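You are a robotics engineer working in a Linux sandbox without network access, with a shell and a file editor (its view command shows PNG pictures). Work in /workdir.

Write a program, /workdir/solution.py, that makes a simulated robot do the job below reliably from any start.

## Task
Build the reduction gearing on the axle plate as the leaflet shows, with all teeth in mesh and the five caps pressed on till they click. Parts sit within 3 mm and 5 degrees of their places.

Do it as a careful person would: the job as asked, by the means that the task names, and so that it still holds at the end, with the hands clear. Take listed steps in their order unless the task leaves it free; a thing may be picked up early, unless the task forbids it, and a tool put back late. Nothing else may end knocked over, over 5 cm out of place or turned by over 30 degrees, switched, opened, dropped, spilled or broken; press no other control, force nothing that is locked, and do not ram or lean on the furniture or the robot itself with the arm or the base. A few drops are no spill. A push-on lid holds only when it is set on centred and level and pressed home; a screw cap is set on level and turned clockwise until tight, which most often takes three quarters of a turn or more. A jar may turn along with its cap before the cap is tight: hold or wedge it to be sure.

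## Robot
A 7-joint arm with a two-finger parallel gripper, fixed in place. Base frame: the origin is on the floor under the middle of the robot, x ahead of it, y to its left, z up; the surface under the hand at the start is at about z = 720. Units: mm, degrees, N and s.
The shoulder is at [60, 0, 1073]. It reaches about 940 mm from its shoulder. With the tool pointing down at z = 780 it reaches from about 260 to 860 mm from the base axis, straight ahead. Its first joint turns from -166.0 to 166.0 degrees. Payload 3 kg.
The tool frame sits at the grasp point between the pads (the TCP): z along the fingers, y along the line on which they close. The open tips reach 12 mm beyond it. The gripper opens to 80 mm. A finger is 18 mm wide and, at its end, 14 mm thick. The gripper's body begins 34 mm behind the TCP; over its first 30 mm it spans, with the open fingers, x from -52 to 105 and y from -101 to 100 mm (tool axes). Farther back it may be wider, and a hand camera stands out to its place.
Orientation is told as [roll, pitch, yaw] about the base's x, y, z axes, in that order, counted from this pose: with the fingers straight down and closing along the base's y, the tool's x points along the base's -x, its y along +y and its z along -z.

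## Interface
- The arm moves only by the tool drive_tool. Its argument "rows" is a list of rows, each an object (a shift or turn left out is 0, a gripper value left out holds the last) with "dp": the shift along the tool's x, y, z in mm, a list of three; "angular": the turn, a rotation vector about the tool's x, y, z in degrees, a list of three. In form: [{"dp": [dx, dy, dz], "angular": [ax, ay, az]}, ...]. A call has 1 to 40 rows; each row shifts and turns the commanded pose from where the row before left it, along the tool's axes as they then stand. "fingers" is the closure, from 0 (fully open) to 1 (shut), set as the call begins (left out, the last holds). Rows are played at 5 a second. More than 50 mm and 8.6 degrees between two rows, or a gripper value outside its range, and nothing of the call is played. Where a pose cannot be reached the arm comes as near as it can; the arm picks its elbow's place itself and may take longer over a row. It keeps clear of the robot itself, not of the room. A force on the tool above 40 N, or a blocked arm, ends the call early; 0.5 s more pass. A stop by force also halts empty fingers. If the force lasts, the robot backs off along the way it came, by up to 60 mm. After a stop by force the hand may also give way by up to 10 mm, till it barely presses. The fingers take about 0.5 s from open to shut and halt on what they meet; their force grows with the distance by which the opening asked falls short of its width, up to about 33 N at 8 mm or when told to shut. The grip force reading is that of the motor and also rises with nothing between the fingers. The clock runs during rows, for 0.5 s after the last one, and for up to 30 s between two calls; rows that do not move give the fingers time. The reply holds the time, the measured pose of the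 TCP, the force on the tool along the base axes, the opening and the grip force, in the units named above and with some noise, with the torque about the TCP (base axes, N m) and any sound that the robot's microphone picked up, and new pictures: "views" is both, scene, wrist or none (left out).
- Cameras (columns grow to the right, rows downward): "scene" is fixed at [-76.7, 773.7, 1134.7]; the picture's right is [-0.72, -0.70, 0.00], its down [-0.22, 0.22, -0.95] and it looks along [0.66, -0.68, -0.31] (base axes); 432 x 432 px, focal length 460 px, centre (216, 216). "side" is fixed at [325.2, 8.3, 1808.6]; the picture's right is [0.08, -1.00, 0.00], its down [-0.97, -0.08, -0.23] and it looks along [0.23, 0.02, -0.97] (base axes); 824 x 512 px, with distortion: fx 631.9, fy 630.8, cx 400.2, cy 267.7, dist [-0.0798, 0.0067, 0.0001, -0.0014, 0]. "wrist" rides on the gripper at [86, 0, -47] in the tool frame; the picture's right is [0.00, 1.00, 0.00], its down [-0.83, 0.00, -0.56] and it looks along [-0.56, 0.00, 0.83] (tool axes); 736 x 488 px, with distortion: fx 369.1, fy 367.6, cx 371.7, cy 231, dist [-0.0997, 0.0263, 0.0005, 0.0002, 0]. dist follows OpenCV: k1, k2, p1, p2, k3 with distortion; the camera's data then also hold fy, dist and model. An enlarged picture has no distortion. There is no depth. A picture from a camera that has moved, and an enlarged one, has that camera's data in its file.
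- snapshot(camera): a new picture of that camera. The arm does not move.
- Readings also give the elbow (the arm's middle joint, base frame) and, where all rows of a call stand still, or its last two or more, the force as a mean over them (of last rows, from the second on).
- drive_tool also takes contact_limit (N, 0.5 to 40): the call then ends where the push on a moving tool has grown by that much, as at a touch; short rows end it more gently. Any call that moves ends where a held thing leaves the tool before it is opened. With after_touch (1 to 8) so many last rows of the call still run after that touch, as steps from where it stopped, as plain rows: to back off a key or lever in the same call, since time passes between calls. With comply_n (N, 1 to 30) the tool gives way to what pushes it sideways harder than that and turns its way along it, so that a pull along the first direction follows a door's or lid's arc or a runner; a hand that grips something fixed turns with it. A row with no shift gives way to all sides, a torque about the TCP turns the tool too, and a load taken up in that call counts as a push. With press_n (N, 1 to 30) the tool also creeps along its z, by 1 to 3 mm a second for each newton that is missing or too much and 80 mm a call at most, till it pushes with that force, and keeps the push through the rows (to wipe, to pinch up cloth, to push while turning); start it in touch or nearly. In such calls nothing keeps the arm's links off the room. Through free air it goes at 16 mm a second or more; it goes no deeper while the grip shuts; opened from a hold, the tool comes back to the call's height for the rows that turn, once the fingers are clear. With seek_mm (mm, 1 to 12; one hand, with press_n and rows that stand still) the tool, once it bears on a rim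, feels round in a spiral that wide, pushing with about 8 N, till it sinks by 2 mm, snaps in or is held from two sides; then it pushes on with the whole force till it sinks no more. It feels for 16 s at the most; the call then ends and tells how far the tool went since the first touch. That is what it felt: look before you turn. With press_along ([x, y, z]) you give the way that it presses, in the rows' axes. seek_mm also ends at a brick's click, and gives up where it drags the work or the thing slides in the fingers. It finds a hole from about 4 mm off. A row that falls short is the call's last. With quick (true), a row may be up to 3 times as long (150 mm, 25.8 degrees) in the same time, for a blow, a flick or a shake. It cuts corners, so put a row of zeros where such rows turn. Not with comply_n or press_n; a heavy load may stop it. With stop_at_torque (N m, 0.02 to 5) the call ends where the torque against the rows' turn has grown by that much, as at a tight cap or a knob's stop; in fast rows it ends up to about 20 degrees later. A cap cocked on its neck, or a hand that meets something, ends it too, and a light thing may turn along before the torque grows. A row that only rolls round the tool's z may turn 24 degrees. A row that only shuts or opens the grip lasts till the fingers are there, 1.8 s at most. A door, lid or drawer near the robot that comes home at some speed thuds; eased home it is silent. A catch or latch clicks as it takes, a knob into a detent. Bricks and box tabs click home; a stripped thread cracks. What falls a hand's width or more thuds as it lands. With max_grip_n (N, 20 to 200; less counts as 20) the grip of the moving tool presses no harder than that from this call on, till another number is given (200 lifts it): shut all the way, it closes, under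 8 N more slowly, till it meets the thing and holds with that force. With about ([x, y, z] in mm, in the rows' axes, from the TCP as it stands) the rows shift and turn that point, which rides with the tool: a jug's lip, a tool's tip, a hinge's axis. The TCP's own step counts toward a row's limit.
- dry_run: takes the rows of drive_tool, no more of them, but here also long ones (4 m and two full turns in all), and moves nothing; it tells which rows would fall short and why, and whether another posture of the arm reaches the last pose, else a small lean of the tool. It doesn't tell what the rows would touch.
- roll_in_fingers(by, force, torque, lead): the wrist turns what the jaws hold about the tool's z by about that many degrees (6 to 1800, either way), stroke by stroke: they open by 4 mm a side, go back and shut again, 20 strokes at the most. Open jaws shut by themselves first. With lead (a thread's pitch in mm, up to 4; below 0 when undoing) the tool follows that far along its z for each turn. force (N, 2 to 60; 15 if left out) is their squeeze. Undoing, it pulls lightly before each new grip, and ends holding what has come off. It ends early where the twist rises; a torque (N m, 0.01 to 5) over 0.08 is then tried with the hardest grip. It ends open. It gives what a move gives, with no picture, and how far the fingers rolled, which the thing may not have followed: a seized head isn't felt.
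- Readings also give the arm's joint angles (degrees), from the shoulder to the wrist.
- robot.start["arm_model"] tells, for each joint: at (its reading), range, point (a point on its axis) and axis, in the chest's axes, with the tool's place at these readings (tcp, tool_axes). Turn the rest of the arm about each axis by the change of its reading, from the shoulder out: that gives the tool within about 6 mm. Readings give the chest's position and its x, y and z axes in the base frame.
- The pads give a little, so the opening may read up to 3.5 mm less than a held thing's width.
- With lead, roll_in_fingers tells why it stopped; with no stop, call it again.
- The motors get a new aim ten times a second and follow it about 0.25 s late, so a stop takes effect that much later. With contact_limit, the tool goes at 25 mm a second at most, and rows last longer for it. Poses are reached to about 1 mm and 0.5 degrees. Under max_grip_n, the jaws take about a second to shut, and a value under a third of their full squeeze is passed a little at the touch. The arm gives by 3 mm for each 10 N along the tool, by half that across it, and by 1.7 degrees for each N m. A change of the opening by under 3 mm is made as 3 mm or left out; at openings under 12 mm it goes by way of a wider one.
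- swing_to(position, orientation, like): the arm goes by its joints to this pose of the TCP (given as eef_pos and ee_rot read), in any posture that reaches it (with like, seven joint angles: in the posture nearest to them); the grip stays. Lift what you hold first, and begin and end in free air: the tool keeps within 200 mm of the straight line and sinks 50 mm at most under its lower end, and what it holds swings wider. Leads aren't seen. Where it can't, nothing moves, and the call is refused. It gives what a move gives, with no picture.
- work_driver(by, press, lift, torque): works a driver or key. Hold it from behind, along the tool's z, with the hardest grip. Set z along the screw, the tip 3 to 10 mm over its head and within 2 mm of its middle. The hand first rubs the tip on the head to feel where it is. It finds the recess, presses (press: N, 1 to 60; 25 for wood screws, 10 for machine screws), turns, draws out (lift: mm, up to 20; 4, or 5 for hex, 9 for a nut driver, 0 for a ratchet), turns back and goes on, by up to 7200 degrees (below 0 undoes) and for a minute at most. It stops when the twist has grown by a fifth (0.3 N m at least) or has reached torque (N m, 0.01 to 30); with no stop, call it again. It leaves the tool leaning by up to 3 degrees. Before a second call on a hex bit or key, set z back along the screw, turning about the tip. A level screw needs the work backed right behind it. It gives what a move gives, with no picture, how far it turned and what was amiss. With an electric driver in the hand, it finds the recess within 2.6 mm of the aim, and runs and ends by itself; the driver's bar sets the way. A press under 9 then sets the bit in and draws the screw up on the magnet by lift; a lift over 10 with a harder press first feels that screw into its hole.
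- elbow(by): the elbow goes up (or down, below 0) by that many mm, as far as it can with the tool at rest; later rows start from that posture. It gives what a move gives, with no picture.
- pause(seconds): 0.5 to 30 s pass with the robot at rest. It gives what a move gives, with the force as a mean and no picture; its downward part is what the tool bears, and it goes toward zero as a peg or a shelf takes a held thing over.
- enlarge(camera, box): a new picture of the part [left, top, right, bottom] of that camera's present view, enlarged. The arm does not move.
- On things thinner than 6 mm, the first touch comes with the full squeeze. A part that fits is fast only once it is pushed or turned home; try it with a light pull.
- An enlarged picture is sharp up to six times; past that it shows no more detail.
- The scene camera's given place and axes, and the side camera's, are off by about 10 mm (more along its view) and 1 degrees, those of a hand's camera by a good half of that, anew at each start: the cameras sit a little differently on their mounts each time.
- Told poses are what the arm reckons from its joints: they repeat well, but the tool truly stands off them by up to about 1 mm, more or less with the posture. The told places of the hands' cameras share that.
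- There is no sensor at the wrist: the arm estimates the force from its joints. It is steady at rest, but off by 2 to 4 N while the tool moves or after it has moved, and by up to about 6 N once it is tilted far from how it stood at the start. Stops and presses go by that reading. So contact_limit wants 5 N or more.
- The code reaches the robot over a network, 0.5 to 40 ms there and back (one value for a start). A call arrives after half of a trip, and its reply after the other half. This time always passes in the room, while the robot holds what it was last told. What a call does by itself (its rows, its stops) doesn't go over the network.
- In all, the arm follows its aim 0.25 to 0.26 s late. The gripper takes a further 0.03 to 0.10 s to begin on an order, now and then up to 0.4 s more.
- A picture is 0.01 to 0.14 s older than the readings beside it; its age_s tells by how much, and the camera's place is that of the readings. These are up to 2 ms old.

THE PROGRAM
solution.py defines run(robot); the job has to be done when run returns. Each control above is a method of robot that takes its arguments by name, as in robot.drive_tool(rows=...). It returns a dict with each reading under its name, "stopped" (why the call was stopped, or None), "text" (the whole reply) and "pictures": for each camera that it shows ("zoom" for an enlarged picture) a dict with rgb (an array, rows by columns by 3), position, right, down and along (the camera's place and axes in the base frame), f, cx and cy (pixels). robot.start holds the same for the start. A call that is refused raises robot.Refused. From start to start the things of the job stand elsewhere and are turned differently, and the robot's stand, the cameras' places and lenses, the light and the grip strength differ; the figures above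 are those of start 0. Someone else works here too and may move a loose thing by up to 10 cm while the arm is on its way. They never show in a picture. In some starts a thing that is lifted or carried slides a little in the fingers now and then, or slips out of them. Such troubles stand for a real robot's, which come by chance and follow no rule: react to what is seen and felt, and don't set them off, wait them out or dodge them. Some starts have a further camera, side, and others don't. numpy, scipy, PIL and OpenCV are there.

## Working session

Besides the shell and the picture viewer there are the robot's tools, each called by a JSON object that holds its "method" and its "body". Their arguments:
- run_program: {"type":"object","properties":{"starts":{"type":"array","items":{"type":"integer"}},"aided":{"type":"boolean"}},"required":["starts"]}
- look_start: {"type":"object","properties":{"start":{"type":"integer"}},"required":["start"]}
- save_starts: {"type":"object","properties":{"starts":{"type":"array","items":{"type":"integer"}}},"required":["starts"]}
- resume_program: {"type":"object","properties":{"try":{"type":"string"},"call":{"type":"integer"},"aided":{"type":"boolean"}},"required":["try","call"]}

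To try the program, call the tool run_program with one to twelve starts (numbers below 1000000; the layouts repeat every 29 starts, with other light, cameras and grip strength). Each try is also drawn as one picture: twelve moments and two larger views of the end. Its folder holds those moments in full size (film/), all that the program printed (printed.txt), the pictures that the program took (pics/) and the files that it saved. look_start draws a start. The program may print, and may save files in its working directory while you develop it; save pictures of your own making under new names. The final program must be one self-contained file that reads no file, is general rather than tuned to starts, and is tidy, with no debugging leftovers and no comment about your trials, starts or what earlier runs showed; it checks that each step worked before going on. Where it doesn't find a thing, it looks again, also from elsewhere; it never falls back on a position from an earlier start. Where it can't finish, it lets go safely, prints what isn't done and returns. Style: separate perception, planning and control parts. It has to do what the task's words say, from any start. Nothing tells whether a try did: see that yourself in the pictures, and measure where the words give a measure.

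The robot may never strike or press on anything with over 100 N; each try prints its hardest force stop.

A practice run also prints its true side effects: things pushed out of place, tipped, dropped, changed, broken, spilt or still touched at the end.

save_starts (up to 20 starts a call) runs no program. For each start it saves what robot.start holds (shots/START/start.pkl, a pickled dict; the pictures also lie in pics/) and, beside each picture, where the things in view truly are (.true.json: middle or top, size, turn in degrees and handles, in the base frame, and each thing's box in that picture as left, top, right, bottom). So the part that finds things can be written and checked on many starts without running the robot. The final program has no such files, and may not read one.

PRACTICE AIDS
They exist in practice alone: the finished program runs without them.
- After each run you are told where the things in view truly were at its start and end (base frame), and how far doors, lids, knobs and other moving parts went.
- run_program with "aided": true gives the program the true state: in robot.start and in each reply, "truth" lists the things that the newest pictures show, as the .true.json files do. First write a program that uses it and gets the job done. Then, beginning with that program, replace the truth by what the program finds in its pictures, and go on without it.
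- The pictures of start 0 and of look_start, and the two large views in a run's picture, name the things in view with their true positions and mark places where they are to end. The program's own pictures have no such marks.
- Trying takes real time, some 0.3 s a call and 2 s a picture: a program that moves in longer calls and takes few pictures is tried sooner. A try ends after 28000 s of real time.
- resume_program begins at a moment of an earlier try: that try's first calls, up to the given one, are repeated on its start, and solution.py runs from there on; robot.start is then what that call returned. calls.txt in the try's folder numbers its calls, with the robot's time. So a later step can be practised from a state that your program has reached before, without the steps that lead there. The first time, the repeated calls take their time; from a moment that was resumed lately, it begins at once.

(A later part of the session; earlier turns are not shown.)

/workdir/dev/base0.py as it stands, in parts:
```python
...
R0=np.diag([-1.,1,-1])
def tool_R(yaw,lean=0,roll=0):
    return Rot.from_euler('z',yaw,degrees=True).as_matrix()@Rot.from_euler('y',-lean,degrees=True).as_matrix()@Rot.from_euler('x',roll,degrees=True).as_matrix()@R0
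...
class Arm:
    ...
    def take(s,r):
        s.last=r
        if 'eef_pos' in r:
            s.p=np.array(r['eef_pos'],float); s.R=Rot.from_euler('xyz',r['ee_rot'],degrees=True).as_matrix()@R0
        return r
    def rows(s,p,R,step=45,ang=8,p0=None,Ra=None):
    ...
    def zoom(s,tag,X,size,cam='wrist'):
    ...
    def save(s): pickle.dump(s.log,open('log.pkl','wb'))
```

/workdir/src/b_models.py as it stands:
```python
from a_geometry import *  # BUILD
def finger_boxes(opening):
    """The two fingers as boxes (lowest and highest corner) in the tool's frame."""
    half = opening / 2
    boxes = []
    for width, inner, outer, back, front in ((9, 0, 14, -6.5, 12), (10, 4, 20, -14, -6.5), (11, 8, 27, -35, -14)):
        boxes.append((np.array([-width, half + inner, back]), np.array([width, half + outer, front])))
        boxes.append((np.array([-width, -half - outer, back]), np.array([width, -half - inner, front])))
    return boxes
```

```bash
cd /workdir && cat src/c_vision.py dev/base0.py dev/vis0.py
```

```text
from b_models import *  # BUILD
# ======================================================================================
# Perception: pictures, and fitting models to them
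# ======================================================================================


class Lens:
    """What is learnt about the hand camera: its place on the tool and its colour cast."""

    def __init__(self, picture, tool):
        self.told_mounts = []
        self.white = np.ones(3)
        self.mount = inverse(tool) @ self.told_pose(picture)
        self.doubt = 16.0

    @staticmethod
    def told_pose(picture):
        pose = shift(*picture["position"])
        axes = np.array([picture["right"], picture["down"], picture["along"]]).T
        pose[:3, :3] = Rotation.from_matrix(axes).as_matrix()
        return pose

    def tool_pose(self, picture, reading):
        """The tool's pose as the mean of its reading and of what the camera's told place implies."""
        told = self.told_pose(picture)
        self.told_mounts.append(inverse(reading) @ told)
        return mean_pose([reading, told @ inverse(mean_pose(self.told_mounts))])

    def learn_white(self, views):
        """Takes the bare table, which fills most of the upper half of these views, as grey."""
        pixels = np.vstack([view.smooth[:len(view.smooth) // 2:4, ::4].reshape(-1, 3) for view in views])
        self.white = np.median(pixels / (pixels.mean(axis=1, keepdims=True) + 1e-3), axis=0)


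class View:
    """A picture of the hand camera, whole or enlarged, with all that relates it to the room."""

    def __init__(self, picture, tool, opening, lens):
        self.rgb = np.ascontiguousarray(picture["rgb"], np.uint8)
        self.smooth = cv2.GaussianBlur(self.rgb.astype(np.float32), (0, 0), 0.8)
        self.size = np.array(self.rgb.shape[1::-1])
        self.focal = np.array([picture["f"], picture.get("fy", picture["f"])], float)
        self.centre = np.array([picture["cx"], picture["cy"]]) - 0.5
        self.distortion = np.array(picture.get("dist", np.zeros(5)), float)
        self.tool, self.opening, self.lens = tool, opening, lens

    @property
    def camera(self):
        return self.tool @ self.lens.mount

    def pixels(self, points):
        """Where points that are given in the camera's frame lie in the picture."""
        depth = np.maximum(points[..., 2], 1.0)
        x, y = points[..., 0] / depth, points[..., 1] / depth
        if self.distortion.any():
            k1, k2, p1, p2, k3 = self.distortion
            r2 = np.minimum(x * x + y * y, 3.0)
            gain = 1 + r2 * (k1 + r2 * (k2 + r2 * k3))
            x, y = (x * gain + 2 * p1 * x * y + p2 * (r2 + 2 * x * x),
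                    y * gain + 2 * p2 * x * y + p1 * (r2 + 2 * y * y))
        return np.stack([x, y], axis=-1) * self.focal + self.centre

    def project(self, points):
        return self.pixels(apply(inverse(self.camera), points))

    def rays(self, pixels):
        matrix = np.array([[self.focal[0], 0, self.centre[0]], [0, self.focal[1], self.centre[1]], [0, 0, 1]])
        flat = cv2.undistortPointsIter(np.array(pixels, float).reshape(-1, 1, 2), matrix, self.distortion,
                                       None, None, (3, 30, 1e-6)).reshape(-1, 2)
        return np.c_[flat, np.ones(len(flat))] @ self.camera[:3, :3].T

    def on_level(self, pixels, z):
        """The points at height z that these pixels show."""
        eye, rays = place_of(self.camera), self.rays(pixels)
        return eye + rays * ((z - eye[2]) / np.minimum(rays[:, 2:], -0.02))

    def scale_at(self, point):
        """Pixels for each mm at this point."""
        return self.focal[0] / max(apply(inverse(self.camera), point)[2], 20.0)

    def frames(self, pixels, border=4):
        return ((pixels > border) & (pixels < self.size - 1 - border)).all(axis=-1)

    def fingers_hide(self, points, margin):
        """Which of the points, given in the camera's frame, lie behind a finger."""
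        points = apply(self.lens.mount, points)
        sight = place_of(self.lens.mount) - points + 1e-9
        hidden = np.zeros(len(points), bool)
        for low, high in finger_boxes(self.opening):
            first, second = (low - margin - points) / sight, (high + margin - points) / sight
            hidden |= np.minimum(first, second).max(axis=1).clip(0) < np.maximum(first, second).min(axis=1)
        return hidden

    def shows(self, points):
        points = apply(inverse(self.camera), np.atleast_2d(points))
        return self.frames(self.pixels(points)) & ~self.fingers_hide(points, self.lens.doubt)

    def hand_mask(self):
        mask = np.zeros(self.rgb.shape[:2], np.uint8)
        for low, high in finger_boxes(self.opening):
            corners = np.array(list(product(*zip(low - self.lens.doubt, high + self.lens.doubt))))
            pixels = self.pixels(apply(inverse(self.lens.mount), corners)).clip(-2e4, 2e4)
            cv2.fillConvexPoly(mask, cv2.convexHull(pixels.astype(np.int32)), 1)
        return mask > 0

    @cached_property
    def balanced(self):
        """The picture with the table's colour and brightness brought to one."""
        colours = cv2.GaussianBlur(self.smooth, (0, 0), 0.6) / self.lens.white.astype(np.float32)
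        return colours / np.float32(np.percentile(colours[::4, ::4, 1], 70) + 1e-3)

    @cached_property
    def tints(self):
        """For each colour that the things have, where the picture shows it."""
        hue, saturation, value = cv2.split(cv2.cvtColor(self.balanced, cv2.COLOR_RGB2HSV))
        chroma = saturation * value
        vivid = (saturation > 0.3) & (chroma > 0.09)
        warm = (hue > 18) & (hue < 68)
        return {
            "red": vivid & ((hue < 16) | (hue > 335)),
            "yellow": warm & (chroma > 0.1) & (saturation > 0.6),
            "green": vivid & (hue > 100) & (hue < 175),
            "blue": vivid & (saturation > 0.4) & (hue > 205) & (hue < 255),
            "wood": warm & (saturation > 0.17) & (saturation <= 0.6) & (value > 0.4),
            "black": (value < 0.45) & (chroma < 0.1),
        }


def sample(image, pixels):
    pixels = pixels.astype(np.float32)
    return cv2.remap(image, pixels[..., 0], pixels[..., 1], cv2.INTER_LINEAR, borderMode=cv2.BORDER_REPLICATE)


class EdgeMatch:
    """For each visible edge sample of a shape, the picture's edge that lies across from it."""

    def __init__(self, view, shape, pose, reach, margin):
        """pose is the shape's in the camera's frame; edges are sought up to reach mm away."""
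        edges = shape.edges_seen_from(place_of(inverse(pose)))
        seen = apply(pose, edges[:, :3])
        keep = (seen[:, 2] > 20) & view.frames(view.pixels(seen)) & ~view.fingers_hide(seen, margin)
        edges, seen = edges[keep], seen[keep]
        self.view, self.points, self.scale = view, edges[:, :3], view.focal[0] / seen[:, 2]
        pixels = view.pixels(seen)
        along = view.pixels(apply(pose, self.points + 0.1 * edges[:, 3:])) - pixels
        along /= np.linalg.norm(along, axis=1, keepdims=True) + 1e-12
        self.normals = along[:, ::-1] * (1, -1)
        self.found, self.weights = pixels, np.zeros(0)
        if len(edges):
            offsets, self.weights = self.seek(pixels, along, int(max(3, reach * np.median(self.scale))))
            self.found = pixels + self.normals * offsets[:, None]

    def seek(self, pixels, along, span):
        steps = np.arange(-span - 2, span + 3)
        line = pixels[:, None] + self.normals[:, None] * steps[:, None]
        profile = sum(sample(self.view.smooth, line + k * along[:, None]) for k in (-1.5, 0, 1.5)) / 3
        slope = np.linalg.norm(profile[:, 2:] - profile[:, :-2], axis=2) / 2
        inner = slope[:, 1:-1]
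        peaks = (inner >= slope[:, 2:]) & (inner > slope[:, :-2])
        best = np.argmax(np.sqrt(inner) * peaks * np.exp(-0.7 * (steps[2:-2] / span) ** 2), axis=1)
        rows = np.arange(len(best))
        before, top, after = (slope[rows, best + k] for k in range(3))
        fine = (0.5 * (before - after) / np.minimum(before - 2 * top + after, -1e-6)).clip(-0.5, 0.5)
        return steps[2:-2][best] + fine, ((top - 1.5) / 5).clip(0, 1) * peaks[rows, best]

    def misses(self, pose):
        """By how many pixels the shape's edges miss those of the picture at this pose."""
        return ((self.view.pixels(apply(pose, self.points)) - self.found) * self.normals).sum(axis=1)


def fit_edges(items, start, reaches, spread, margin=2.0):
    """Fits numbers so that shapes' edges fall on those of the pictures.

    items holds (view, shape, function from the numbers to the shape's pose in the camera's frame);
    spread tells how far each number is thought to lie from its start. Gives the numbers and their
    support: the share of the visible edges that the pictures bear out.
    """
    start = np.array(start, float)
    numbers, stiffness = start.copy(), 1 / np.square(spread)
    for reach in reaches:
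        matches = [EdgeMatch(view, shape, posed(numbers), reach, margin) for view, shape, posed in items]
        strength = np.concatenate([match.weights for match in matches])
        scale = np.concatenate([match.scale for match in matches])
        if len(strength) < 8:
            return numbers, 0.0

        def misses(trial):
            return np.concatenate([match.misses(item[2](trial)) for match, item in zip(matches, items)])

        tolerance = np.maximum(0.5, reach * scale / 4)
        miss = misses(numbers)
        slopes = np.array([(misses(numbers + step) - miss) * 1e3 for step in np.eye(len(numbers)) * 1e-3]).T
        for leniency in (3, 2, 1, 1, 1):
            weights = strength / (1 + (miss / (tolerance * leniency)) ** 2) ** 2 / (3 * tolerance) ** 2
            step = -np.linalg.solve(slopes.T @ (slopes * weights[:, None]) + np.diag(stiffness),
                                    slopes.T @ (weights * miss) + stiffness * (numbers - start))
            numbers, miss = numbers + step, miss + slopes @ step
    return numbers, float(np.mean(strength * (np.abs(miss) < np.maximum(0.8, 0.2 * scale))))


def moved(pose, six, pivot=(0.0, 0.0, 0.0)):
    """The pose shifted and turned in the axes in which it is given, about a point of its own."""
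    centre = apply(pose, pivot)
    return shift(*centre) @ nudge(six) @ shift(*-centre) @ pose


def refine_pose(views, shape, pose, reaches, spread, margin=2.0):
    """The pose of one shape, fitted by its edges, and its support."""
    def seen_by(view):
        back = inverse(view.camera)
        return lambda six: back @ moved(pose, six, shape.middle)

    six, support = fit_edges([(view, shape, seen_by(view)) for view in views], np.zeros(6), reaches, spread, margin)
    return moved(pose, six, shape.middle), support


class Outline:
    """The patch of one colour around a point of a view, to which silhouettes are fitted."""

    SCALE = 3.0

    def __init__(self, view, mask, point, radius):
        self.view, self.back = view, inverse(view.camera)
        self.factor = self.SCALE / view.scale_at(point)
        side = int(2 * radius * self.SCALE)
        self.origin = view.project(point) * self.factor - side / 2
        warp = np.c_[np.eye(2) * self.factor, -self.origin]
        self.known = cv2.warpAffine((~view.hand_mask()).astype(np.float32), warp, (side, side))
        self.mask = cv2.warpAffine(mask.astype(np.float32), warp, (side, side)) * self.known

    def draw(self, shape, pose):
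        canvas = np.zeros(self.mask.shape, np.uint8)
        for prism in shape.prisms:
            pixels = self.view.pixels(apply(self.back @ pose, prism.corners)) * self.factor - self.origin
            pixels = np.rint(pixels.clip(-2e3, 2e3) * 16).astype(np.int32)
            for piece in prism.pieces:
                cv2.fillConvexPoly(canvas, cv2.convexHull(pixels[piece]), 1, cv2.LINE_8, 4)
        return canvas

    def difference(self, shape, pose, blur):
        gap = (self.draw(shape, pose) - self.mask) * self.known
        side = max(8, int(len(gap) / (blur * self.SCALE)))
        return cv2.GaussianBlur(cv2.resize(gap, (side, side), interpolation=cv2.INTER_AREA), (0, 0), 1.0).ravel()

    def fit(self, shape, pose, spread, blurs):
        """The pose near this one whose silhouette covers the patch best."""
        spread = np.array(spread, float)
        free = np.flatnonzero(spread > 0.1)
        steps = np.diag([0.7, 0.7, 0.7, 2.5, 2.5, 2.5])[free]
        six = np.zeros(6)
        for blur in blurs:
            def gap(trial):
                return self.difference(shape, moved(pose, trial, shape.middle), blur) * blur

            slopes = np.array([(gap(six + step) - gap(six - step)) / (2 * step.sum()) for step in steps]).T
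            stiffness = 1 / spread[free] ** 2
            step = np.linalg.solve(slopes.T @ slopes + np.diag(stiffness + 1e-3),
                                   slopes.T @ gap(six) + stiffness * six[free])
            six[free] -= step / max(1.0, np.abs(step / steps.sum(axis=1)).max() / 8)
        return moved(pose, six, shape.middle)

    def agreement(self, shape, pose):
        """Near 1 where the colour fills the silhouette and ends at its border."""
        drawn = self.draw(shape, pose)
        around = cv2.dilate(drawn, cv2.getStructuringElement(cv2.MORPH_ELLIPSE, (9, 9))) - drawn
        border = cv2.erode(drawn, np.ones((3, 3))) - cv2.erode(drawn, np.ones((7, 7)))

        def filled(region):
            return float((self.mask * region).sum() / ((self.known * region).sum() + 10))

        return min(filled(border), filled(drawn) + 0.08) - filled(around)
import numpy as np, pickle, time, json
from scipy.spatial.transform import Rotation as Rot
R0=np.diag([-1.,1,-1])
def tool_R(yaw,lean=0,roll=0):
    return Rot.from_euler('z',yaw,degrees=True).as_matrix()@Rot.from_euler('y',-lean,degrees=True).as_matrix()@Rot.from_euler('x',roll,degrees=True).as_matrix()@R0
CAM=np.array([86,0,-47.]); ALONG=np.array([-.562,0,.827])
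class Arm:
    def __init__(s,robot):
        s.r=robot; s.log=[]; s.take(robot.start)
    def take(s,r):
        s.last=r
        if 'eef_pos' in r:
            s.p=np.array(r['eef_pos'],float); s.R=Rot.from_euler('xyz',r['ee_rot'],degrees=True).as_matrix()@R0
        return r
    def rows(s,p,R,step=45,ang=8,p0=None,Ra=None):
        p0=s.p if p0 is None else p0; Ra=s.R if Ra is None else Ra
        rv=Rot.from_matrix(Ra.T@R).as_rotvec()
        n=int(max(1,np.ceil(np.linalg.norm(p-p0)/step),np.ceil(np.degrees(np.linalg.norm(rv))/ang)))
        out=[]
        for i in range(n):
            Ri=Ra@Rot.from_rotvec(rv*i/n).as_matrix()
            out.append({'dp':(Ri.T@(p-p0)/n).tolist(),'angular':np.degrees(rv/n).tolist()})
        return out
    def go(s,p,R=None,step=45,still=0,show=True,**k):
        p=np.array(p,float); R=s.R if R is None else R
        r=s.take(s.r.drive_tool(rows=s.rows(p,R,step)+[{}]*still,**k))
        if show: print('go',p.round(1),'err',(s.p-p).round(2),np.degrees(Rot.from_matrix(s.R@R.T).as_rotvec()).round(2),'F',r['wrist_force'],'w',r['grip_width'],'t',r['time_s'],r['stopped'])
        return r
    def look(s,target,dist,yaw,lean=0,**k):
        R=tool_R(yaw,lean); p=np.array(target)-R@(CAM+dist*ALONG)
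        return s.go(p,R,still=2,**k)
    def shot(s,tag,cam='wrist'):
        r=s.r.snapshot(camera=cam); s.keep(tag,r,cam); return r['pictures'][cam]
    def keep(s,tag,r,cam):
        s.log.append(dict(tag=tag,p=s.p,R=s.R,q=s.last.get('joint angles'),w=s.last.get('grip_width'),pic=r['pictures'][cam],truth=r.get('truth')))
    def zoom(s,tag,X,size,cam='wrist'):
        if cam=='wrist':
            c=s.p+s.R@CAM; A=np.array([s.R@[0,1,0],s.R@[-.827,0,-.562],s.R@ALONG]); f,cx,cy=369,371.7,231; asp=736/488
        else:
            d=s.r.start['pictures'][cam]; c=d['position'];A=np.array([d['right'],d['down'],d['along']]);f,cx,cy=d['f'],d['cx'],d['cy']; asp=d['rgb'].shape[1]/d['rgb'].shape[0]
        v=A@(np.array(X)-c); u=v[:2]/v[2]
        if cam=='wrist': r2=u@u; u=u*(1-.0997*r2+.0263*r2*r2)
        u=u*f+[cx,cy]; h=size/2*f/v[2]
        r=s.r.enlarge(camera=cam,box=[int(round(x)) for x in np.clip((u[0]-h*asp,u[1]-h,u[0]+h*asp,u[1]+h),0,s.r.start['pictures'][cam]['rgb'].shape[1::-1]*2)]); s.keep(tag,r,'zoom'); return r
    def save(s): pickle.dump(s.log,open('log.pkl','wb'))
import sys; sys.path.insert(0,'/workdir/src')
from c_vision import *
import pickle,time
np.set_printoptions(precision=2,suppress=True,linewidth=170)
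M0=shift(85.68,-.28,-46.98); M0[:3,:3]=Rotation.from_euler('zyx',[89.97,-34.16,0],degrees=True).as_matrix()
def load(f,M=M0):
    V=[]; L=None
    for e in pickle.load(open(f,'rb')):
        T=shift(*e['p']); T[:3,:3]=e['R']
        if L is None: L=Lens(e['pic'],T); L.mount=M; L.told_mounts=[M0]*20; L.doubt=3
        v=View(e['pic'],L.tool_pose(e['pic'],T),e['w'],L); v.e=e; v.tag=e['tag']; V.append(v)
    L.learn_white(V[:3])
    return V
def search(v,sh,T,reach,fm):
    m=EdgeMatch(v,sh,T,reach,2); return m.points,m.found,m.normals,m.weights,m.scale
def overlay(v,shape,T,s=2,crop=True,fm=None):
    E=shape.edges_seen_from(inverse(T)[:3,3]); uv=v.pixels(apply(T,E[:,:3]))
    im=cv2.resize(v.rgb,None,fx=s,fy=s,interpolation=cv2.INTER_CUBIC)
    for u in (uv+.5)*s-.5: cv2.circle(im,tuple(int(k) for k in np.rint(u*16)),14,(255,0,255),-1,cv2.LINE_AA,4)
    if crop:
        a=np.maximum((uv.min(0)-10)*s,0).astype(int); b=((uv.max(0)+10)*s).astype(int); im=im[a[1]:b[1],a[0]:b[0]]
    return im
def sheet(ims,cols,name='pics/a.png'):
    h=max(i.shape[0] for i in ims); w=max(i.shape[1] for i in ims); m=np.zeros((h*-(-len(ims)//cols),w*cols,3),np.uint8)
    for k,i in enumerate(ims): m[k//cols*h:k//cols*h+i.shape[0],k%cols*w:k%cols*w+i.shape[1]]=i
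    cv2.imwrite('/workdir/'+name,m[...,::-1])
from scipy.spatial import cKDTree
def pfit(V,build,x,reaches,sig=3,fm=None):
    x=np.array(x,float); x0=x.copy()
    for reach in reaches:
        sh,G=build(x); M=[search(v,sh,inverse(v.camera)@G(i),reach,fm) for i,v in enumerate(V)]
        def alle(x):
            sh,G=build(x); o=[]
            for i,v in enumerate(V):
                T=inverse(v.camera)@G(i); o.append((T,np.vstack([sh.fixed_edges]+[p.flanks(inverse(T)[:3,3]) for p in sh.prisms])))
            return o
        def res(x):
            o=[]
            for v,m,(T,E) in zip(V,M,alle(x)):
                j=cKDTree(E[:,:3]).query(m[0])[1]; o.append(((v.pixels(apply(T,E[j,:3]))-m[1])*m[2]).sum(1)/m[4])
            return np.concatenate(o)
        w0=np.concatenate([m[3] for m in M])
        r=res(x); J=np.array([(res(x+1e-3*e)-r)/1e-3 for e in np.eye(len(x))]).T; J[np.abs(J)>8]=0; d=np.zeros(len(x))
        for it in range(8):
            w=w0/(1+((r+J@d)/(reach/3*(2 if it<2 else 1)))**2)**2*25
            d=-np.linalg.solve(J.T@(J*w[:,None])+np.eye(len(x))/np.square(sig),J.T@(w*r)+(x-x0)/np.square(sig))
        x=x+d
    print('res',np.median(abs(res(x))[w0>.5]))
    return x
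```

```bash
cd /workdir && cat dev/t6.py dev/e5.py mont.py; cat shots/0/pics/*wrist*.true.json | head -c 2500
```

```text
from vis0 import *
np.set_printoptions(precision=2,suppress=True,linewidth=150)
N={'red gear':20,'yellow gear':22,'green gear':24,'blue gear':26}
def gear(n,h=6,H=15): return Shape([Prism(toothed(n),0,h),Prism(toothed(12),h,H)],[rim(circle(3.2,24),H)])
ims=[];im2=[]
for st in (0,8,12):
    A=load(f'runs/007_start{st}/log.pkl')
    V=[v for v in A if v.tag[:2]=='G ']; name=V[0].tag[2:]; t=V[0].e['T'][name]; n=N[name]; sh=gear(n); U=[]
    G=shift(*t['centre'][:2],720)@turn(z=t['yaw']); t0=time.time(); S=[]
    for v in V:
        o=Outline(v,v.tints[name.split()[0]]|v.tints['wood'],G[:3,3],50)
        P=o.fit(sh,G,[50,50,50,0,0,0],[4,4,4,3,2,2,1,1,.7,.7]); ag=o.agreement(sh,P)
        P,sup=refine_pose([v],sh,P,[1.2,.8,.5],[5,5,5,1,1,5]); U.append(inverse(v.camera)@P); S.append((ag,sup))
    
    def mk(v): return lambda x: inverse(v.tool@M0@nudge(x[:6]))@shift(*x[6:9])@G@turn(*x[9:12])
    E=sh.fixed_edges[::20,:3]
    s=least_squares(lambda x:np.concatenate([(v.pixels(apply(mk(v)(x),E))-v.pixels(apply(u,E))).ravel() for v,u in zip(V,U)]),np.zeros(12)); x=s.x; print(st,x,abs(s.fun).mean())
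    Mt=M0@nudge(x[:6]); pickle.dump(Mt,open(f'dev/cal{st}.pkl','wb')); A[0].lens.mount=Mt
    G1=shift(*x[6:9])@G@turn(*x[9:12])
    print(np.array([(v.camera@u)[:3,3]-G1[:3,3] for v,u in zip(V,U)]).T)
    print('gear',pfit(V,lambda p:(gear(n,*p[:2]),lambda i:shift(*x[6:9]+p[2+3*i:5+3*i])@G@turn(*x[9:12])),[6,15]+[0]*3*len(V),[.7,.5,.4])[:2])
    V=[v for v in A if v.tag=='hand crank']; t=V[0].e['thing']; G=shift(*t['centre'][:2],720+x[8])@turn(z=t['yaw'])@shift(12.5,0,0)
    def crank(p):
        a=np.radians(np.linspace(-93,93,14)); c=np.c_[np.cos(a),np.sin(a)]; b=np.radians(np.linspace(93,267,12)); d=np.c_[np.cos(b),np.sin(b)]
        c=c*p[4]+[p[6]/2,0]; d=d*p[5]-[p[6]/2,0]; hull=np.vstack([c,np.linspace(c[-1],d[0],16)[1:-1],d,np.linspace(d[-1],c[0],16)[1:-1]])
        return Shape([Prism(toothed(12),0,p[0]),Prism(circle(p[1]),p[0],p[2]),Prism(hull,p[2],p[3],(-p[6]/2,0)),Prism(circle(p[7]),p[8],p[9],(-p[6],0))],[rim(circle(p[10],24),p[3])]),lambda i:G@shift(p[11],p[12],0)@turn(z=p[13])
    p=pfit(V,crank,[9,8,33,39,9,7,32,6,42.2,56,3.2,0,0,0],[2,1.5,1,1,.6,.5]); print('crank',p)
    if st==0: ims+=[overlay(v,crank(p)[0],inverse(v.camera)@crank(p)[1](0),2) for v in V[:2]]
    V=[v for v in A if v.tag=='axle cap']; t=V[0].e['thing']; G=shift(*t['centre'][:2],720+x[8])
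    cap=lambda p:(Shape([Prism(circle(p[0]),p[1],p[2])]),lambda i:G@shift(p[3],p[4],0))
    p=pfit(V,cap,[7.5,0,12.7,0,0],[2,1.5,1,1,.6,.5]); print('cap',p)
    if st==0: ims+=[overlay(v,cap(p)[0],inverse(v.camera)@cap(p)[1](0),2) for v in V[:2]]
    V=[v for v in A if v.tag=='long spacer']; t=V[0].e['thing']; G=shift(*t['centre'][:2],720+x[8])
    sp=lambda p:(Shape([Prism(circle(p[0]),p[1],p[2]),Prism(circle(p[5]),1,p[6])],[rim(circle(p[7],24),p[6]),rim(circle(p[8],24),p[6]-p[7]+p[8])]),lambda i:G@shift(p[3],p[4],0))
    if st!=8: p=pfit(V,sp,[8,.5,25.4,0,0,7.4,26,4.2,3.3],[2,1.5,1,.6,.4,.3]); print('spacer',p)
    if st==0: ims+=[overlay(v,sp(p)[0],inverse(v.camera)@sp(p)[1](0),2) for v in V[:2]]
    V=[v for v in A if v.tag=='plate']; t=V[0].e['T']['axle plate']; G=shift(*t['centre'][:2],732+x[8])@turn(z=t['yaw'])
    top=Shape([],[rim(rectangle(220,110,3),0)])
    G2,sup=refine_pose(V,top,G,[3,2,1,1],[9,9,9,.01,.01,9]); print('plate',(G2-G)[:3,3],yaw_of(G2),sup); G=G2
    def pl(p):
        q=p.reshape(5,3); return Shape([Prism(circle(3,16),0,h-1.2,(a,b)) for a,b,h in q],[rim(circle(2,16),h,(a,b)) for a,b,h in q]),lambda i:G
    p=[-52.2,-7,60,-22.8,6.6,36,8,-8,44,41,7,52,76,-8,60]
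    p=np.array(p).reshape(5,3)
    for j in range(5):
        obs=[]
        for w in V:
            u=w.project(apply(G,p[j])); m=cv2.morphologyEx((w.smooth.min(2)>205).astype(np.uint8),cv2.MORPH_OPEN,cv2.getStructuringElement(cv2.MORPH_ELLIPSE,(9,9))); n,l,s,c=cv2.connectedComponentsWithStats(m)
            if n<2: continue
            k=np.argmin(np.linalg.norm(c[1:]-u,axis=1))+1
            if np.linalg.norm(c[k]-u)<w.focal[0]/25 and 300<s[k,4]<900: obs.append((w,c[k]))
        if obs:
            s=least_squares(lambda X:np.r_[np.concatenate([w.project(apply(G,X))-c for w,c in obs]),(X[2]-p[j,2])*.2],p[j],loss='soft_l1',f_scale=.5); p[j]=s.x; print('  tip',s.x,len(obs),abs(s.fun).mean().round(2))
    p=pfit(V,pl,p.ravel(),[.8,.6,.5,.4]); print(p, np.linalg.norm(np.diff(p.reshape(5,3)[:,:2],axis=0),axis=1))
    if st==0: im2+=[overlay(v,pl(np.array(p))[0],inverse(v.camera)@G,1,False) for v in V[:4]]
sheet(ims,3); sheet(im2,2,'pics/b.png')
def run(robot):
    a=Arm(robot)
    def swing(p,yaw,lean=0):
        R=tool_R(yaw,lean); az=np.degrees(np.arctan2(p[1],p[0]-60)); q7=(az-yaw+225)%360-225
        try: r=a.take(robot.swing_to(position=list(map(float,p)),orientation=Rot.from_matrix(R@R0).as_euler('xyz',degrees=True).tolist(),like=[az,20,0,120,0,40,float(np.clip(q7,-205,115))]))
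        except robot.Refused as e: print('refused',p,yaw,lean,e); return False
        return True
    def look(c,d,yaw,lean=0): return swing(np.array(c)-tool_R(yaw,lean)@(CAM+d*ALONG),yaw,lean)
    for x,y,lean in ((430,420,-15),(430,100,-15),(430,-220,-15),(620,-220,-5),(620,100,-5),(620,420,-5)):
        swing([x,y,1030],0,lean); a.shot('survey')
    for t in robot.start['truth']:
        if t['tilt']:
            c=np.array(t['centre'])
            for yaw,lean in ((30,0),(-40,0),(110,0),(30,-15)):
                if look(c,190,yaw,lean): a.zoom('lying',c,90)
    a.log[0]['all']=robot.start['truth']; a.save()
import sys
from PIL import Image, ImageDraw
def mont(out, files, cols=2, scale=1.0):
    ims=[Image.open(f).convert('RGB') for f in files]
    ims=[i.resize((int(i.width*scale),int(i.height*scale)),Image.LANCZOS) for i in ims]
    w=max(i.width for i in ims);h=max(i.height for i in ims)
    rows=(len(ims)+cols-1)//cols
    m=Image.new('RGB',(w*cols,h*rows))
    for k,i in enumerate(ims):
        ImageDraw.Draw(i).text((3,3),files[k][-34:],fill=(255,0,255))
        m.paste(i,((k%cols)*w,(k//cols)*h))
    m.save(out)
if __name__=='__main__':
    mont(sys.argv[1],sys.argv[4:],int(sys.argv[2]),float(sys.argv[3]))
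{"time_s": 0.0, "things": [{"name": "axle plate", "centre": [517.0, 14.0, 756.0], "size": [220.0, 110.0, 72.0], "yaw": 168.0, "tilt": 0, "foot_top_z": [720.0, 792.0], "box": [-22, 99, 124, 282]}, {"name": "short spacer", "centre": [457.0, 301.0, 725.0], "size": [16.0, 16.0, 10.0], "yaw": 34.0, "tilt": 0, "foot_top_z": [720.0, 730.0], "box": [280, 141, 296, 160]}, {"name": "short spacer", "centre": [799.0, 397.0, 725.0], "size": [16.0, 16.0, 10.0], "yaw": 0.0, "tilt": 0, "foot_top_z": [720.0, 730.0], "box": [373, 352, 383, 363]}, {"name": "medium spacer", "centre": [399.0, 217.0, 729.0], "size": [16.0, 16.0, 18.0], "yaw": -32.0, "tilt": 0, "foot_top_z": [720.0, 738.0], "box": [183, 87, 207, 108]}, {"name": "long spacer", "centre": [732.0, 316.0, 733.0], "size": [16.0, 16.0, 26.0], "yaw": -176.0, "tilt": 0, "foot_top_z": [720.0, 746.0], "box": [316, 324, 329, 345]}, {"name": "extra long spacer", "centre": [712.0, 257.0, 737.0], "size": [16.0, 16.0, 34.0], "yaw": 126.0, "tilt": 0, "foot_top_z": [720.0, 754.0], "box": [271, 313, 287, 339]}, {"name": "hand crank", "centre": [473.0, 458.0, 749.0], "size": [53.0, 28.0, 58.0], "yaw": -24.0, "tilt": 0, "foot_top_z": [720.0, 778.0], "box": [419, 152, 464, 197]}, {"name": "red gear", "centre": [655.0, -162.0, 727.0], "size": [44.0, 44.0, 15.0], "yaw": 102.0, "tilt": 0, "foot_top_z": [720.0, 735.0], "box": [-22, 273, 13, 298]}, {"name": "yellow gear", "centre": [540.0, -154.0, 727.0], "size": [48.0, 47.0, 15.0], "yaw": -30.0, "tilt": 0, "foot_top_z": [720.0, 735.0]}, {"name": "green gear", "centre": [669.0, -278.0, 727.0], "size": [52.0, 52.0, 15.0], "yaw": -170.0, "tilt": 0, "foot_top_z": [720.0, 735.0]}, {"name": "blue gear", "centre": [690.0, 133.0, 727.0], "size": [56.0, 56.0, 15.0], "yaw": 33.0, "tilt": 0, "foot_top_z": [720.0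, 735.0], "box": [173, 291, 214, 322]}, {"name": "axle cap", "centre": [563.0, 163.0, 727.0], "size": [15.0, 15.0, 14.0], "yaw": -93.0, "tilt": 0, "foot_top_z": [720.0, 734.0], "box": [179, 227, 195, 243]}, {"name": "axle cap", "centre": [760.0, 87.0, 727.0], "size": [15.0, 15.0, 14.0], "yaw": 95.0, "tilt": 0, "foot_top_z": [720.0, 734.0], "box": [171, 334, 184, 346]}, {"name": "axle cap", "centre": [707.0, -128.0, 727.0], "size": [15.0, 15.0, 14.0], "yaw": 36.0, "tilt": 0, "foot_top_z": [720.0, 734.0], "box": [25, 306, 41, 319]}, {"name": "axle cap", "centre": [701.0, -54.0, 727.0], "size": [15.0, 15.0, 14.0], "yaw": -43.0, "tilt": 0, "foot_top_z": [720.0, 734.0], "box": [68, 305, 83, 317]}
```

```bash
cd /workdir && cat tab.py; ls runs/008_start1 runs/008_start1/pics; python mont.py pics/a.png 3 0.75 runs/008_start1/pics/*wrist*.png | head; cat runs/008_start1/calls.txt | head -20
```

```text
import json,pickle,glob,sys
import numpy as np
for s in range(15):
    st=pickle.load(open(f'shots/{s}/start.pkl','rb'))
    th={}
    for f in glob.glob(f'shots/{s}/pics/*.true.json'):
        for t in json.load(open(f))['things']:
            th[(t['name'],tuple(t['centre']))]=t
    w=st['pictures']['wrist']
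    print(s,st['eef_pos'],st['ee_rot'],list(st['pictures']),len(th),w['rgb'].shape,w['f'],w['dist'][:2],np.round(w['position']-st['eef_pos'],1),w['along'])
    print('   ',' | '.join('%s %d,%d,%d y%d%s'%(t['name'][:7].replace('axle ','').strip(),*t['centre'][:2],t['foot_top_z'][0],t['yaw'],' T%d'%t['tilt'] if t['tilt'] else '') for k,t in sorted(th.items())))
    if s==0: sz={t['name']:t['size'] for t in th.values()}
    for t in th.values():
        if t['size']!=sz[t['name']]: print('SIZE',t)
runs/008_start1:
calls.txt
film
film.png
log.pkl
pics
printed.txt
solution.py

runs/008_start1/pics:
000_scene.json
000_scene.png
000_side.json
000_side.png
000_wrist.json
000_wrist.png
002_wrist.json
002_wrist.png
004_wrist.json
004_wrist.png
007_wrist.json
007_wrist.png
009_wrist.json
009_wrist.png
011_wrist.json
011_wrist.png
014_wrist.json
014_wrist.png
1 2.0 s swing_to
2 2.0 s snapshot
3 3.8 s swing_to
4 3.8 s snapshot
5 5.7 s swing_to
6 5.7 s snapshot
7 7.2 s swing_to
8 7.2 s snapshot
9 8.9 s swing_to
10 8.9 s snapshot
11 11.4 s swing_to
12 11.4 s snapshot
```

View /workdir/pics/a.png

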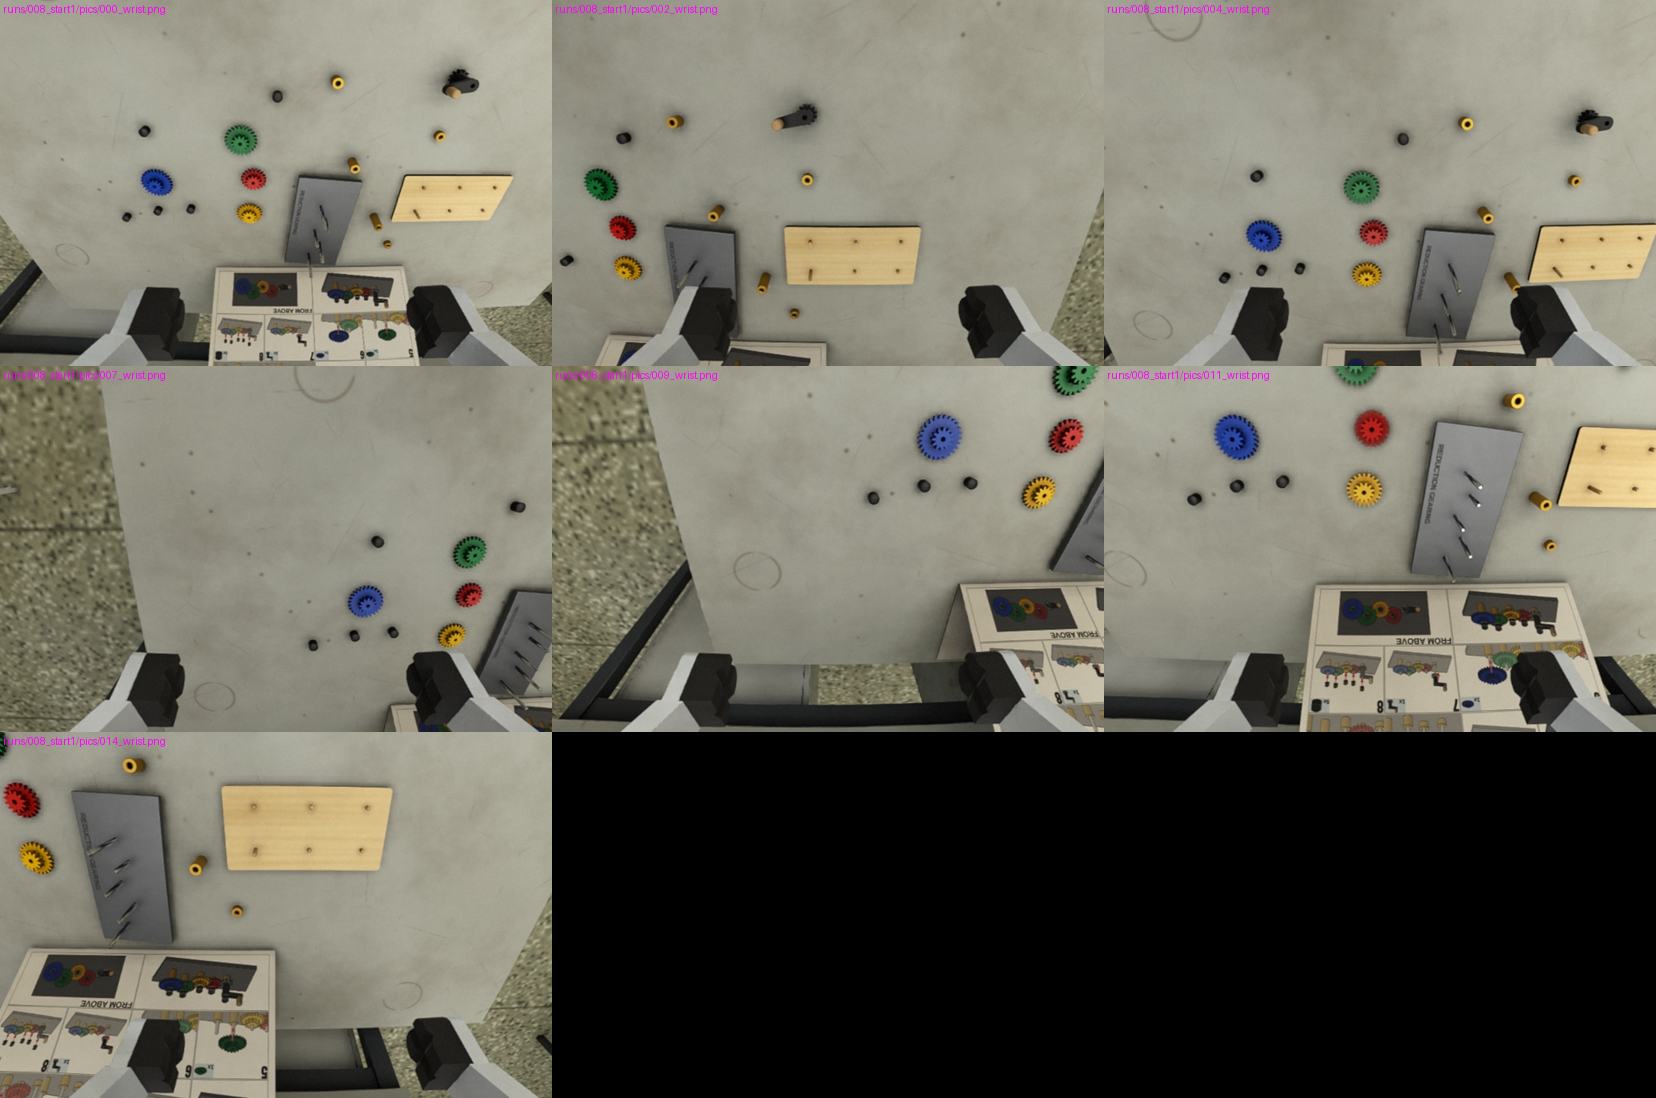

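```bash
cd /workdir && cat > dev/e6.py <<'EOF'
AX=np.array([(-52,-7,60),(-22.55,6.74,36),(8.72,-7.85,44),(41.8,7.58,52),(76.7,-8.69,60)])
def run(robot):
    a=Arm(robot); st={}
    def swing(p,yaw,lean=0):
        R=tool_R(yaw,lean); az=np.degrees(np.arctan2(p[1],p[0]-60)); q7=(az-yaw+225)%360-225
        r=a.take(robot.swing_to(position=list(map(float,p)),orientation=Rot.from_matrix(R@R0).as_euler('xyz',degrees=True).tolist(),like=[az,20,0,120,0,40,float(np.clip(q7,-205,115))]))
        st['p']=np.array(p,float); st['R']=R; return r
    def go(p,yaw=None,step=45,ang=8,still=0,tag=None,**k):
        p=np.array(p,float); R=st['R'] if yaw is None else tool_R(yaw)
        r=a.take(robot.drive_tool(rows=a.rows(p,R,step,ang,p0=st['p'],Ra=st['R'])+[{}]*still,**k))
        if tag or r['stopped']: print(' ',tag,'err',(a.p-p).round(1),'F',r['wrist_force'],'M',r['moment'],'w',r['grip_width'],r['stopped'],[l for l in r['text'].split('\n') if 'ound' in l or 'lick' in l])
        if r['stopped']:
            d=p-st['p']; f=np.clip((a.p-st['p'])@d/(d@d+1e-9),0,1); p=st['p']+f*d
        st['p']=p; st['R']=R; return r
    def truth(name):
        T=robot.snapshot(camera='scene')['truth']; return [t for t in T if t['name']==name]
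    def near(y,ref,per): return ref+(y-ref+per/2)%per-per/2
    def pick(t,tip,open_,yaw,off=0):
        c=np.array(t['centre'],float); c[:2]+=off*np.array([np.cos(np.radians(t['yaw'])),np.sin(np.radians(t['yaw']))]); c[2]=t['foot_top_z'][0]+tip+12
        go([*st['p'][:2],860],fingers=1-open_/80); swing([*c[:2],860],yaw); go(c+[0,0,30]); go(c,step=6,still=1,contact_limit=8)
        go(c,fingers=1,tag='grip'); go([*c[:2],860],step=25,tag='lift')
    def axle(i):
        P=truth('axle plate')[0]; y=np.radians(P['yaw']); print('plate',P['centre'],P['yaw'])
        return np.array([P['centre'][0]+np.cos(y)*AX[i,0]-np.sin(y)*AX[i,1],P['centre'][1]+np.sin(y)*AX[i,0]+np.cos(y)*AX[i,1],732+AX[i,2]]),P['yaw']
    def hover(i,tip,name):
        X,py=axle(i); yaw=near(py,0,180); swing([*X[:2],860],yaw); go(X+[0,0,tip+12+8],step=20,still=2,tag='hover'); a.zoom('hover '+name,X+[0,0,8],70); return X,yaw,py
    done=[]
    def fresh(name):
        P=np.array(robot.start['truth'][0]['centre']); t=[t for t in truth(name) if t['foot_top_z'][0]<730][0]; print(name,t['centre'],t['yaw'],t['tilt']); return t
    for i,(name,L) in enumerate((('short spacer',10),('short spacer',10),('medium spacer',18),('long spacer',26),('extra long spacer',34))):
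        t=fresh(name); tip=max(2,L-12); pick(t,tip,36,0); X,yaw,py=hover(i,tip,name)
        z=max(732+tip+12+.3,X[2]-34+3); go([*X[:2],z],step=3,still=1,contact_limit=8,tag='down'); go(st['p'],fingers=1-26/80,tag='open'); go([*X[:2],830],step=20); a.zoom('after',X-[0,0,25],90)
    for i,(name,L,n) in enumerate((('red gear',10,20),('yellow gear',18,22),('green gear',26,24),('blue gear',34,26)),1):
        t=fresh(name); tip=7.5; pick(t,tip,44,near(t['yaw']+15,0,30)); X,yaw,py=hover(i,tip,name)
        z=732+L+tip+12+.3; r=go([*X[:2],z],step=2,still=1,contact_limit=6,tag='down')
        k=0
        while a.p[2]>z+2 and k<10:
            a.zoom('blocked',X-[0,0,15],70)
            k+=1; go(st['p']+[0,0,3]); go(st['p'],yaw+k*1.8); go([*X[:2],z],step=1,still=1,contact_limit=6,tag='again')
        go(st['p'],fingers=1-36/80,tag='open'); go([*X[:2],830],step=20); a.zoom('after',X-[0,0,15],90); print(truth(name))
    t=fresh('hand crank'); py=truth('axle plate')[0]['yaw']; tip=24; pick(t,tip,44,t['yaw']+near(py,0,180)-py,12.5); X,yaw,py=hover(0,tip,'crank')
    z=742+tip+12+.3; r=go([*X[:2],z],step=2,still=1,contact_limit=6,tag='down'); k=0
    while a.p[2]>z+2 and k<10:
        k+=1; go(st['p']+[0,0,3]); go(st['p'],yaw+k*3); go([*X[:2],z],step=2,still=1,contact_limit=6,tag='again')
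    go(st['p'],fingers=1-30/80,tag='open'); go([*X[:2],840],step=20); a.zoom('after',X-[0,0,15],90)
    for i in range(5):
        t=fresh('axle cap'); tip=3; pick(t,tip,34,0); X,yaw,py=hover(i,tip,'cap')
        z=X[2]-11+tip+12; r=go([*X[:2],z],step=2,still=1,contact_limit=6,tag='down')
        for k in range(14):
            r=go(st['p']-[0,0,1.2],still=2); print('    z',round(a.p[2]-z,1),r['wrist_force'],r['grip_width'],r.get('sound'),r['stopped'])
            if 'lick' in r['text']: print(r['text'],list(r))
            if r['wrist_force'][2]>27: break
        go([*X[:2],a.p[2]]); go(st['p'],fingers=1-25/80,tag='open'); go([*X[:2],840],step=20); a.zoom('after',X,70)
    a.save()
EOF
cat dev/base0.py dev/e6.py > solution.py
```

```text
(no output)
```

{"method": "run_program", "body": {"starts": [1], "aided": true}}

```text
start 1: the program crashed; ended at 0 s after 1 calls; force stops 0; side effects: none; picture: runs/009_start1/film.png
truly, at the start (base frame, mm): axle plate middle [680.0, 205.0, 756.0], turned -5.0 degrees; short spacer middle [739.0, 355.0, 725.0], turned 7.0 degrees; short spacer middle [489.0, 383.0, 725.0], turned 122.0 degrees; medium spacer middle [407.0, 206.0, 729.0], turned -155.0 degrees; long spacer middle [540.0, 248.0, 733.0], turned 68.0 degrees; extra long spacer middle [662.0, 310.0, 737.0], turned 144.0 degrees; hand crank middle [401.0, 371.0, 749.0], turned 104.0 degrees; red gear middle [576.0, 84.0, 727.0], turned 94.0 degrees; yellow gear middle [654.0, 73.0, 727.0], turned 15.0 degrees; green gear middle [502.0, 67.0, 727.0], turned -118.0 degrees; blue gear middle [584.0, -87.0, 727.0], turned 92.0 degrees; axle cap middle [429.0, 124.0, 727.0], turned -42.0 degrees; axle cap middle [641.0, -35.0, 727.0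], turned 76.0 degrees; axle cap middle [484.0, -82.0, 727.0], turned 102.0 degrees; axle cap middle [646.0, -99.0, 727.0], turned -69.0 degrees; axle cap middle [664.0, -166.0, 727.0], turned 52.0 degrees
truly, at the end (base frame, mm): axle plate middle [680.0, 205.0, 756.0], turned -5.0 degrees; short spacer middle [739.0, 355.0, 725.0], turned 7.0 degrees; short spacer middle [489.0, 383.0, 725.0], turned 122.0 degrees; medium spacer middle [407.0, 206.0, 729.0], turned -155.0 degrees; long spacer middle [540.0, 248.0, 733.0], turned 68.0 degrees; extra long spacer middle [662.0, 310.0, 737.0], turned 144.0 degrees; hand crank middle [401.0, 371.0, 749.0], turned 104.0 degrees; red gear middle [576.0, 84.0, 727.0], turned 94.0 degrees; yellow gear middle [654.0, 73.0, 727.0], turned 15.0 degrees; green gear middle [502.0, 67.0, 727.0], turned -118.0 degrees; blue gear middle [584.0, -87.0, 727.0], turned 92.0 degrees; axle cap middle [429.0, 124.0, 727.0], turned -42.0 degrees; axle cap middle [641.0, -35.0, 727.0], turned 76.0 degrees; axle cap middle [484.0, -82.0, 727.0], turned 102.0 degrees; axle cap middle [646.0, -99.0, 727.0], turned -69.0 degrees; axle cap middle [664.0, -166.0, 727.0], turned 52.0 degrees
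short spacer [739.0, 355.0, 725.0] 7.0 0
Traceback (most recent call last):
  File "solution.py", line 76, in run
    t=fresh(name); tip=max(2,L-12); pick(t,tip,36,0); X,yaw,py=hover(i,tip,name)
                                    ~~~~^^^^^^^^^^^^
  File "solution.py", line 65, in pick
    go([*st['p'][:2],860],fingers=1-open_/80); swing([*c[:2],860],yaw); go(c+[0,0,30]); go(c,step=6,still=1,contact_limit=8)
         ~~^^^^^
KeyError: 'p'
```

```bash
cd /workdir && sed -i "s/a=Arm(robot); st={}/a=Arm(robot); st={'p':a.p,'R':a.R}/" dev/e6.py && cat dev/base0.py dev/e6.py > solution.py
```

```text
(no output)
```

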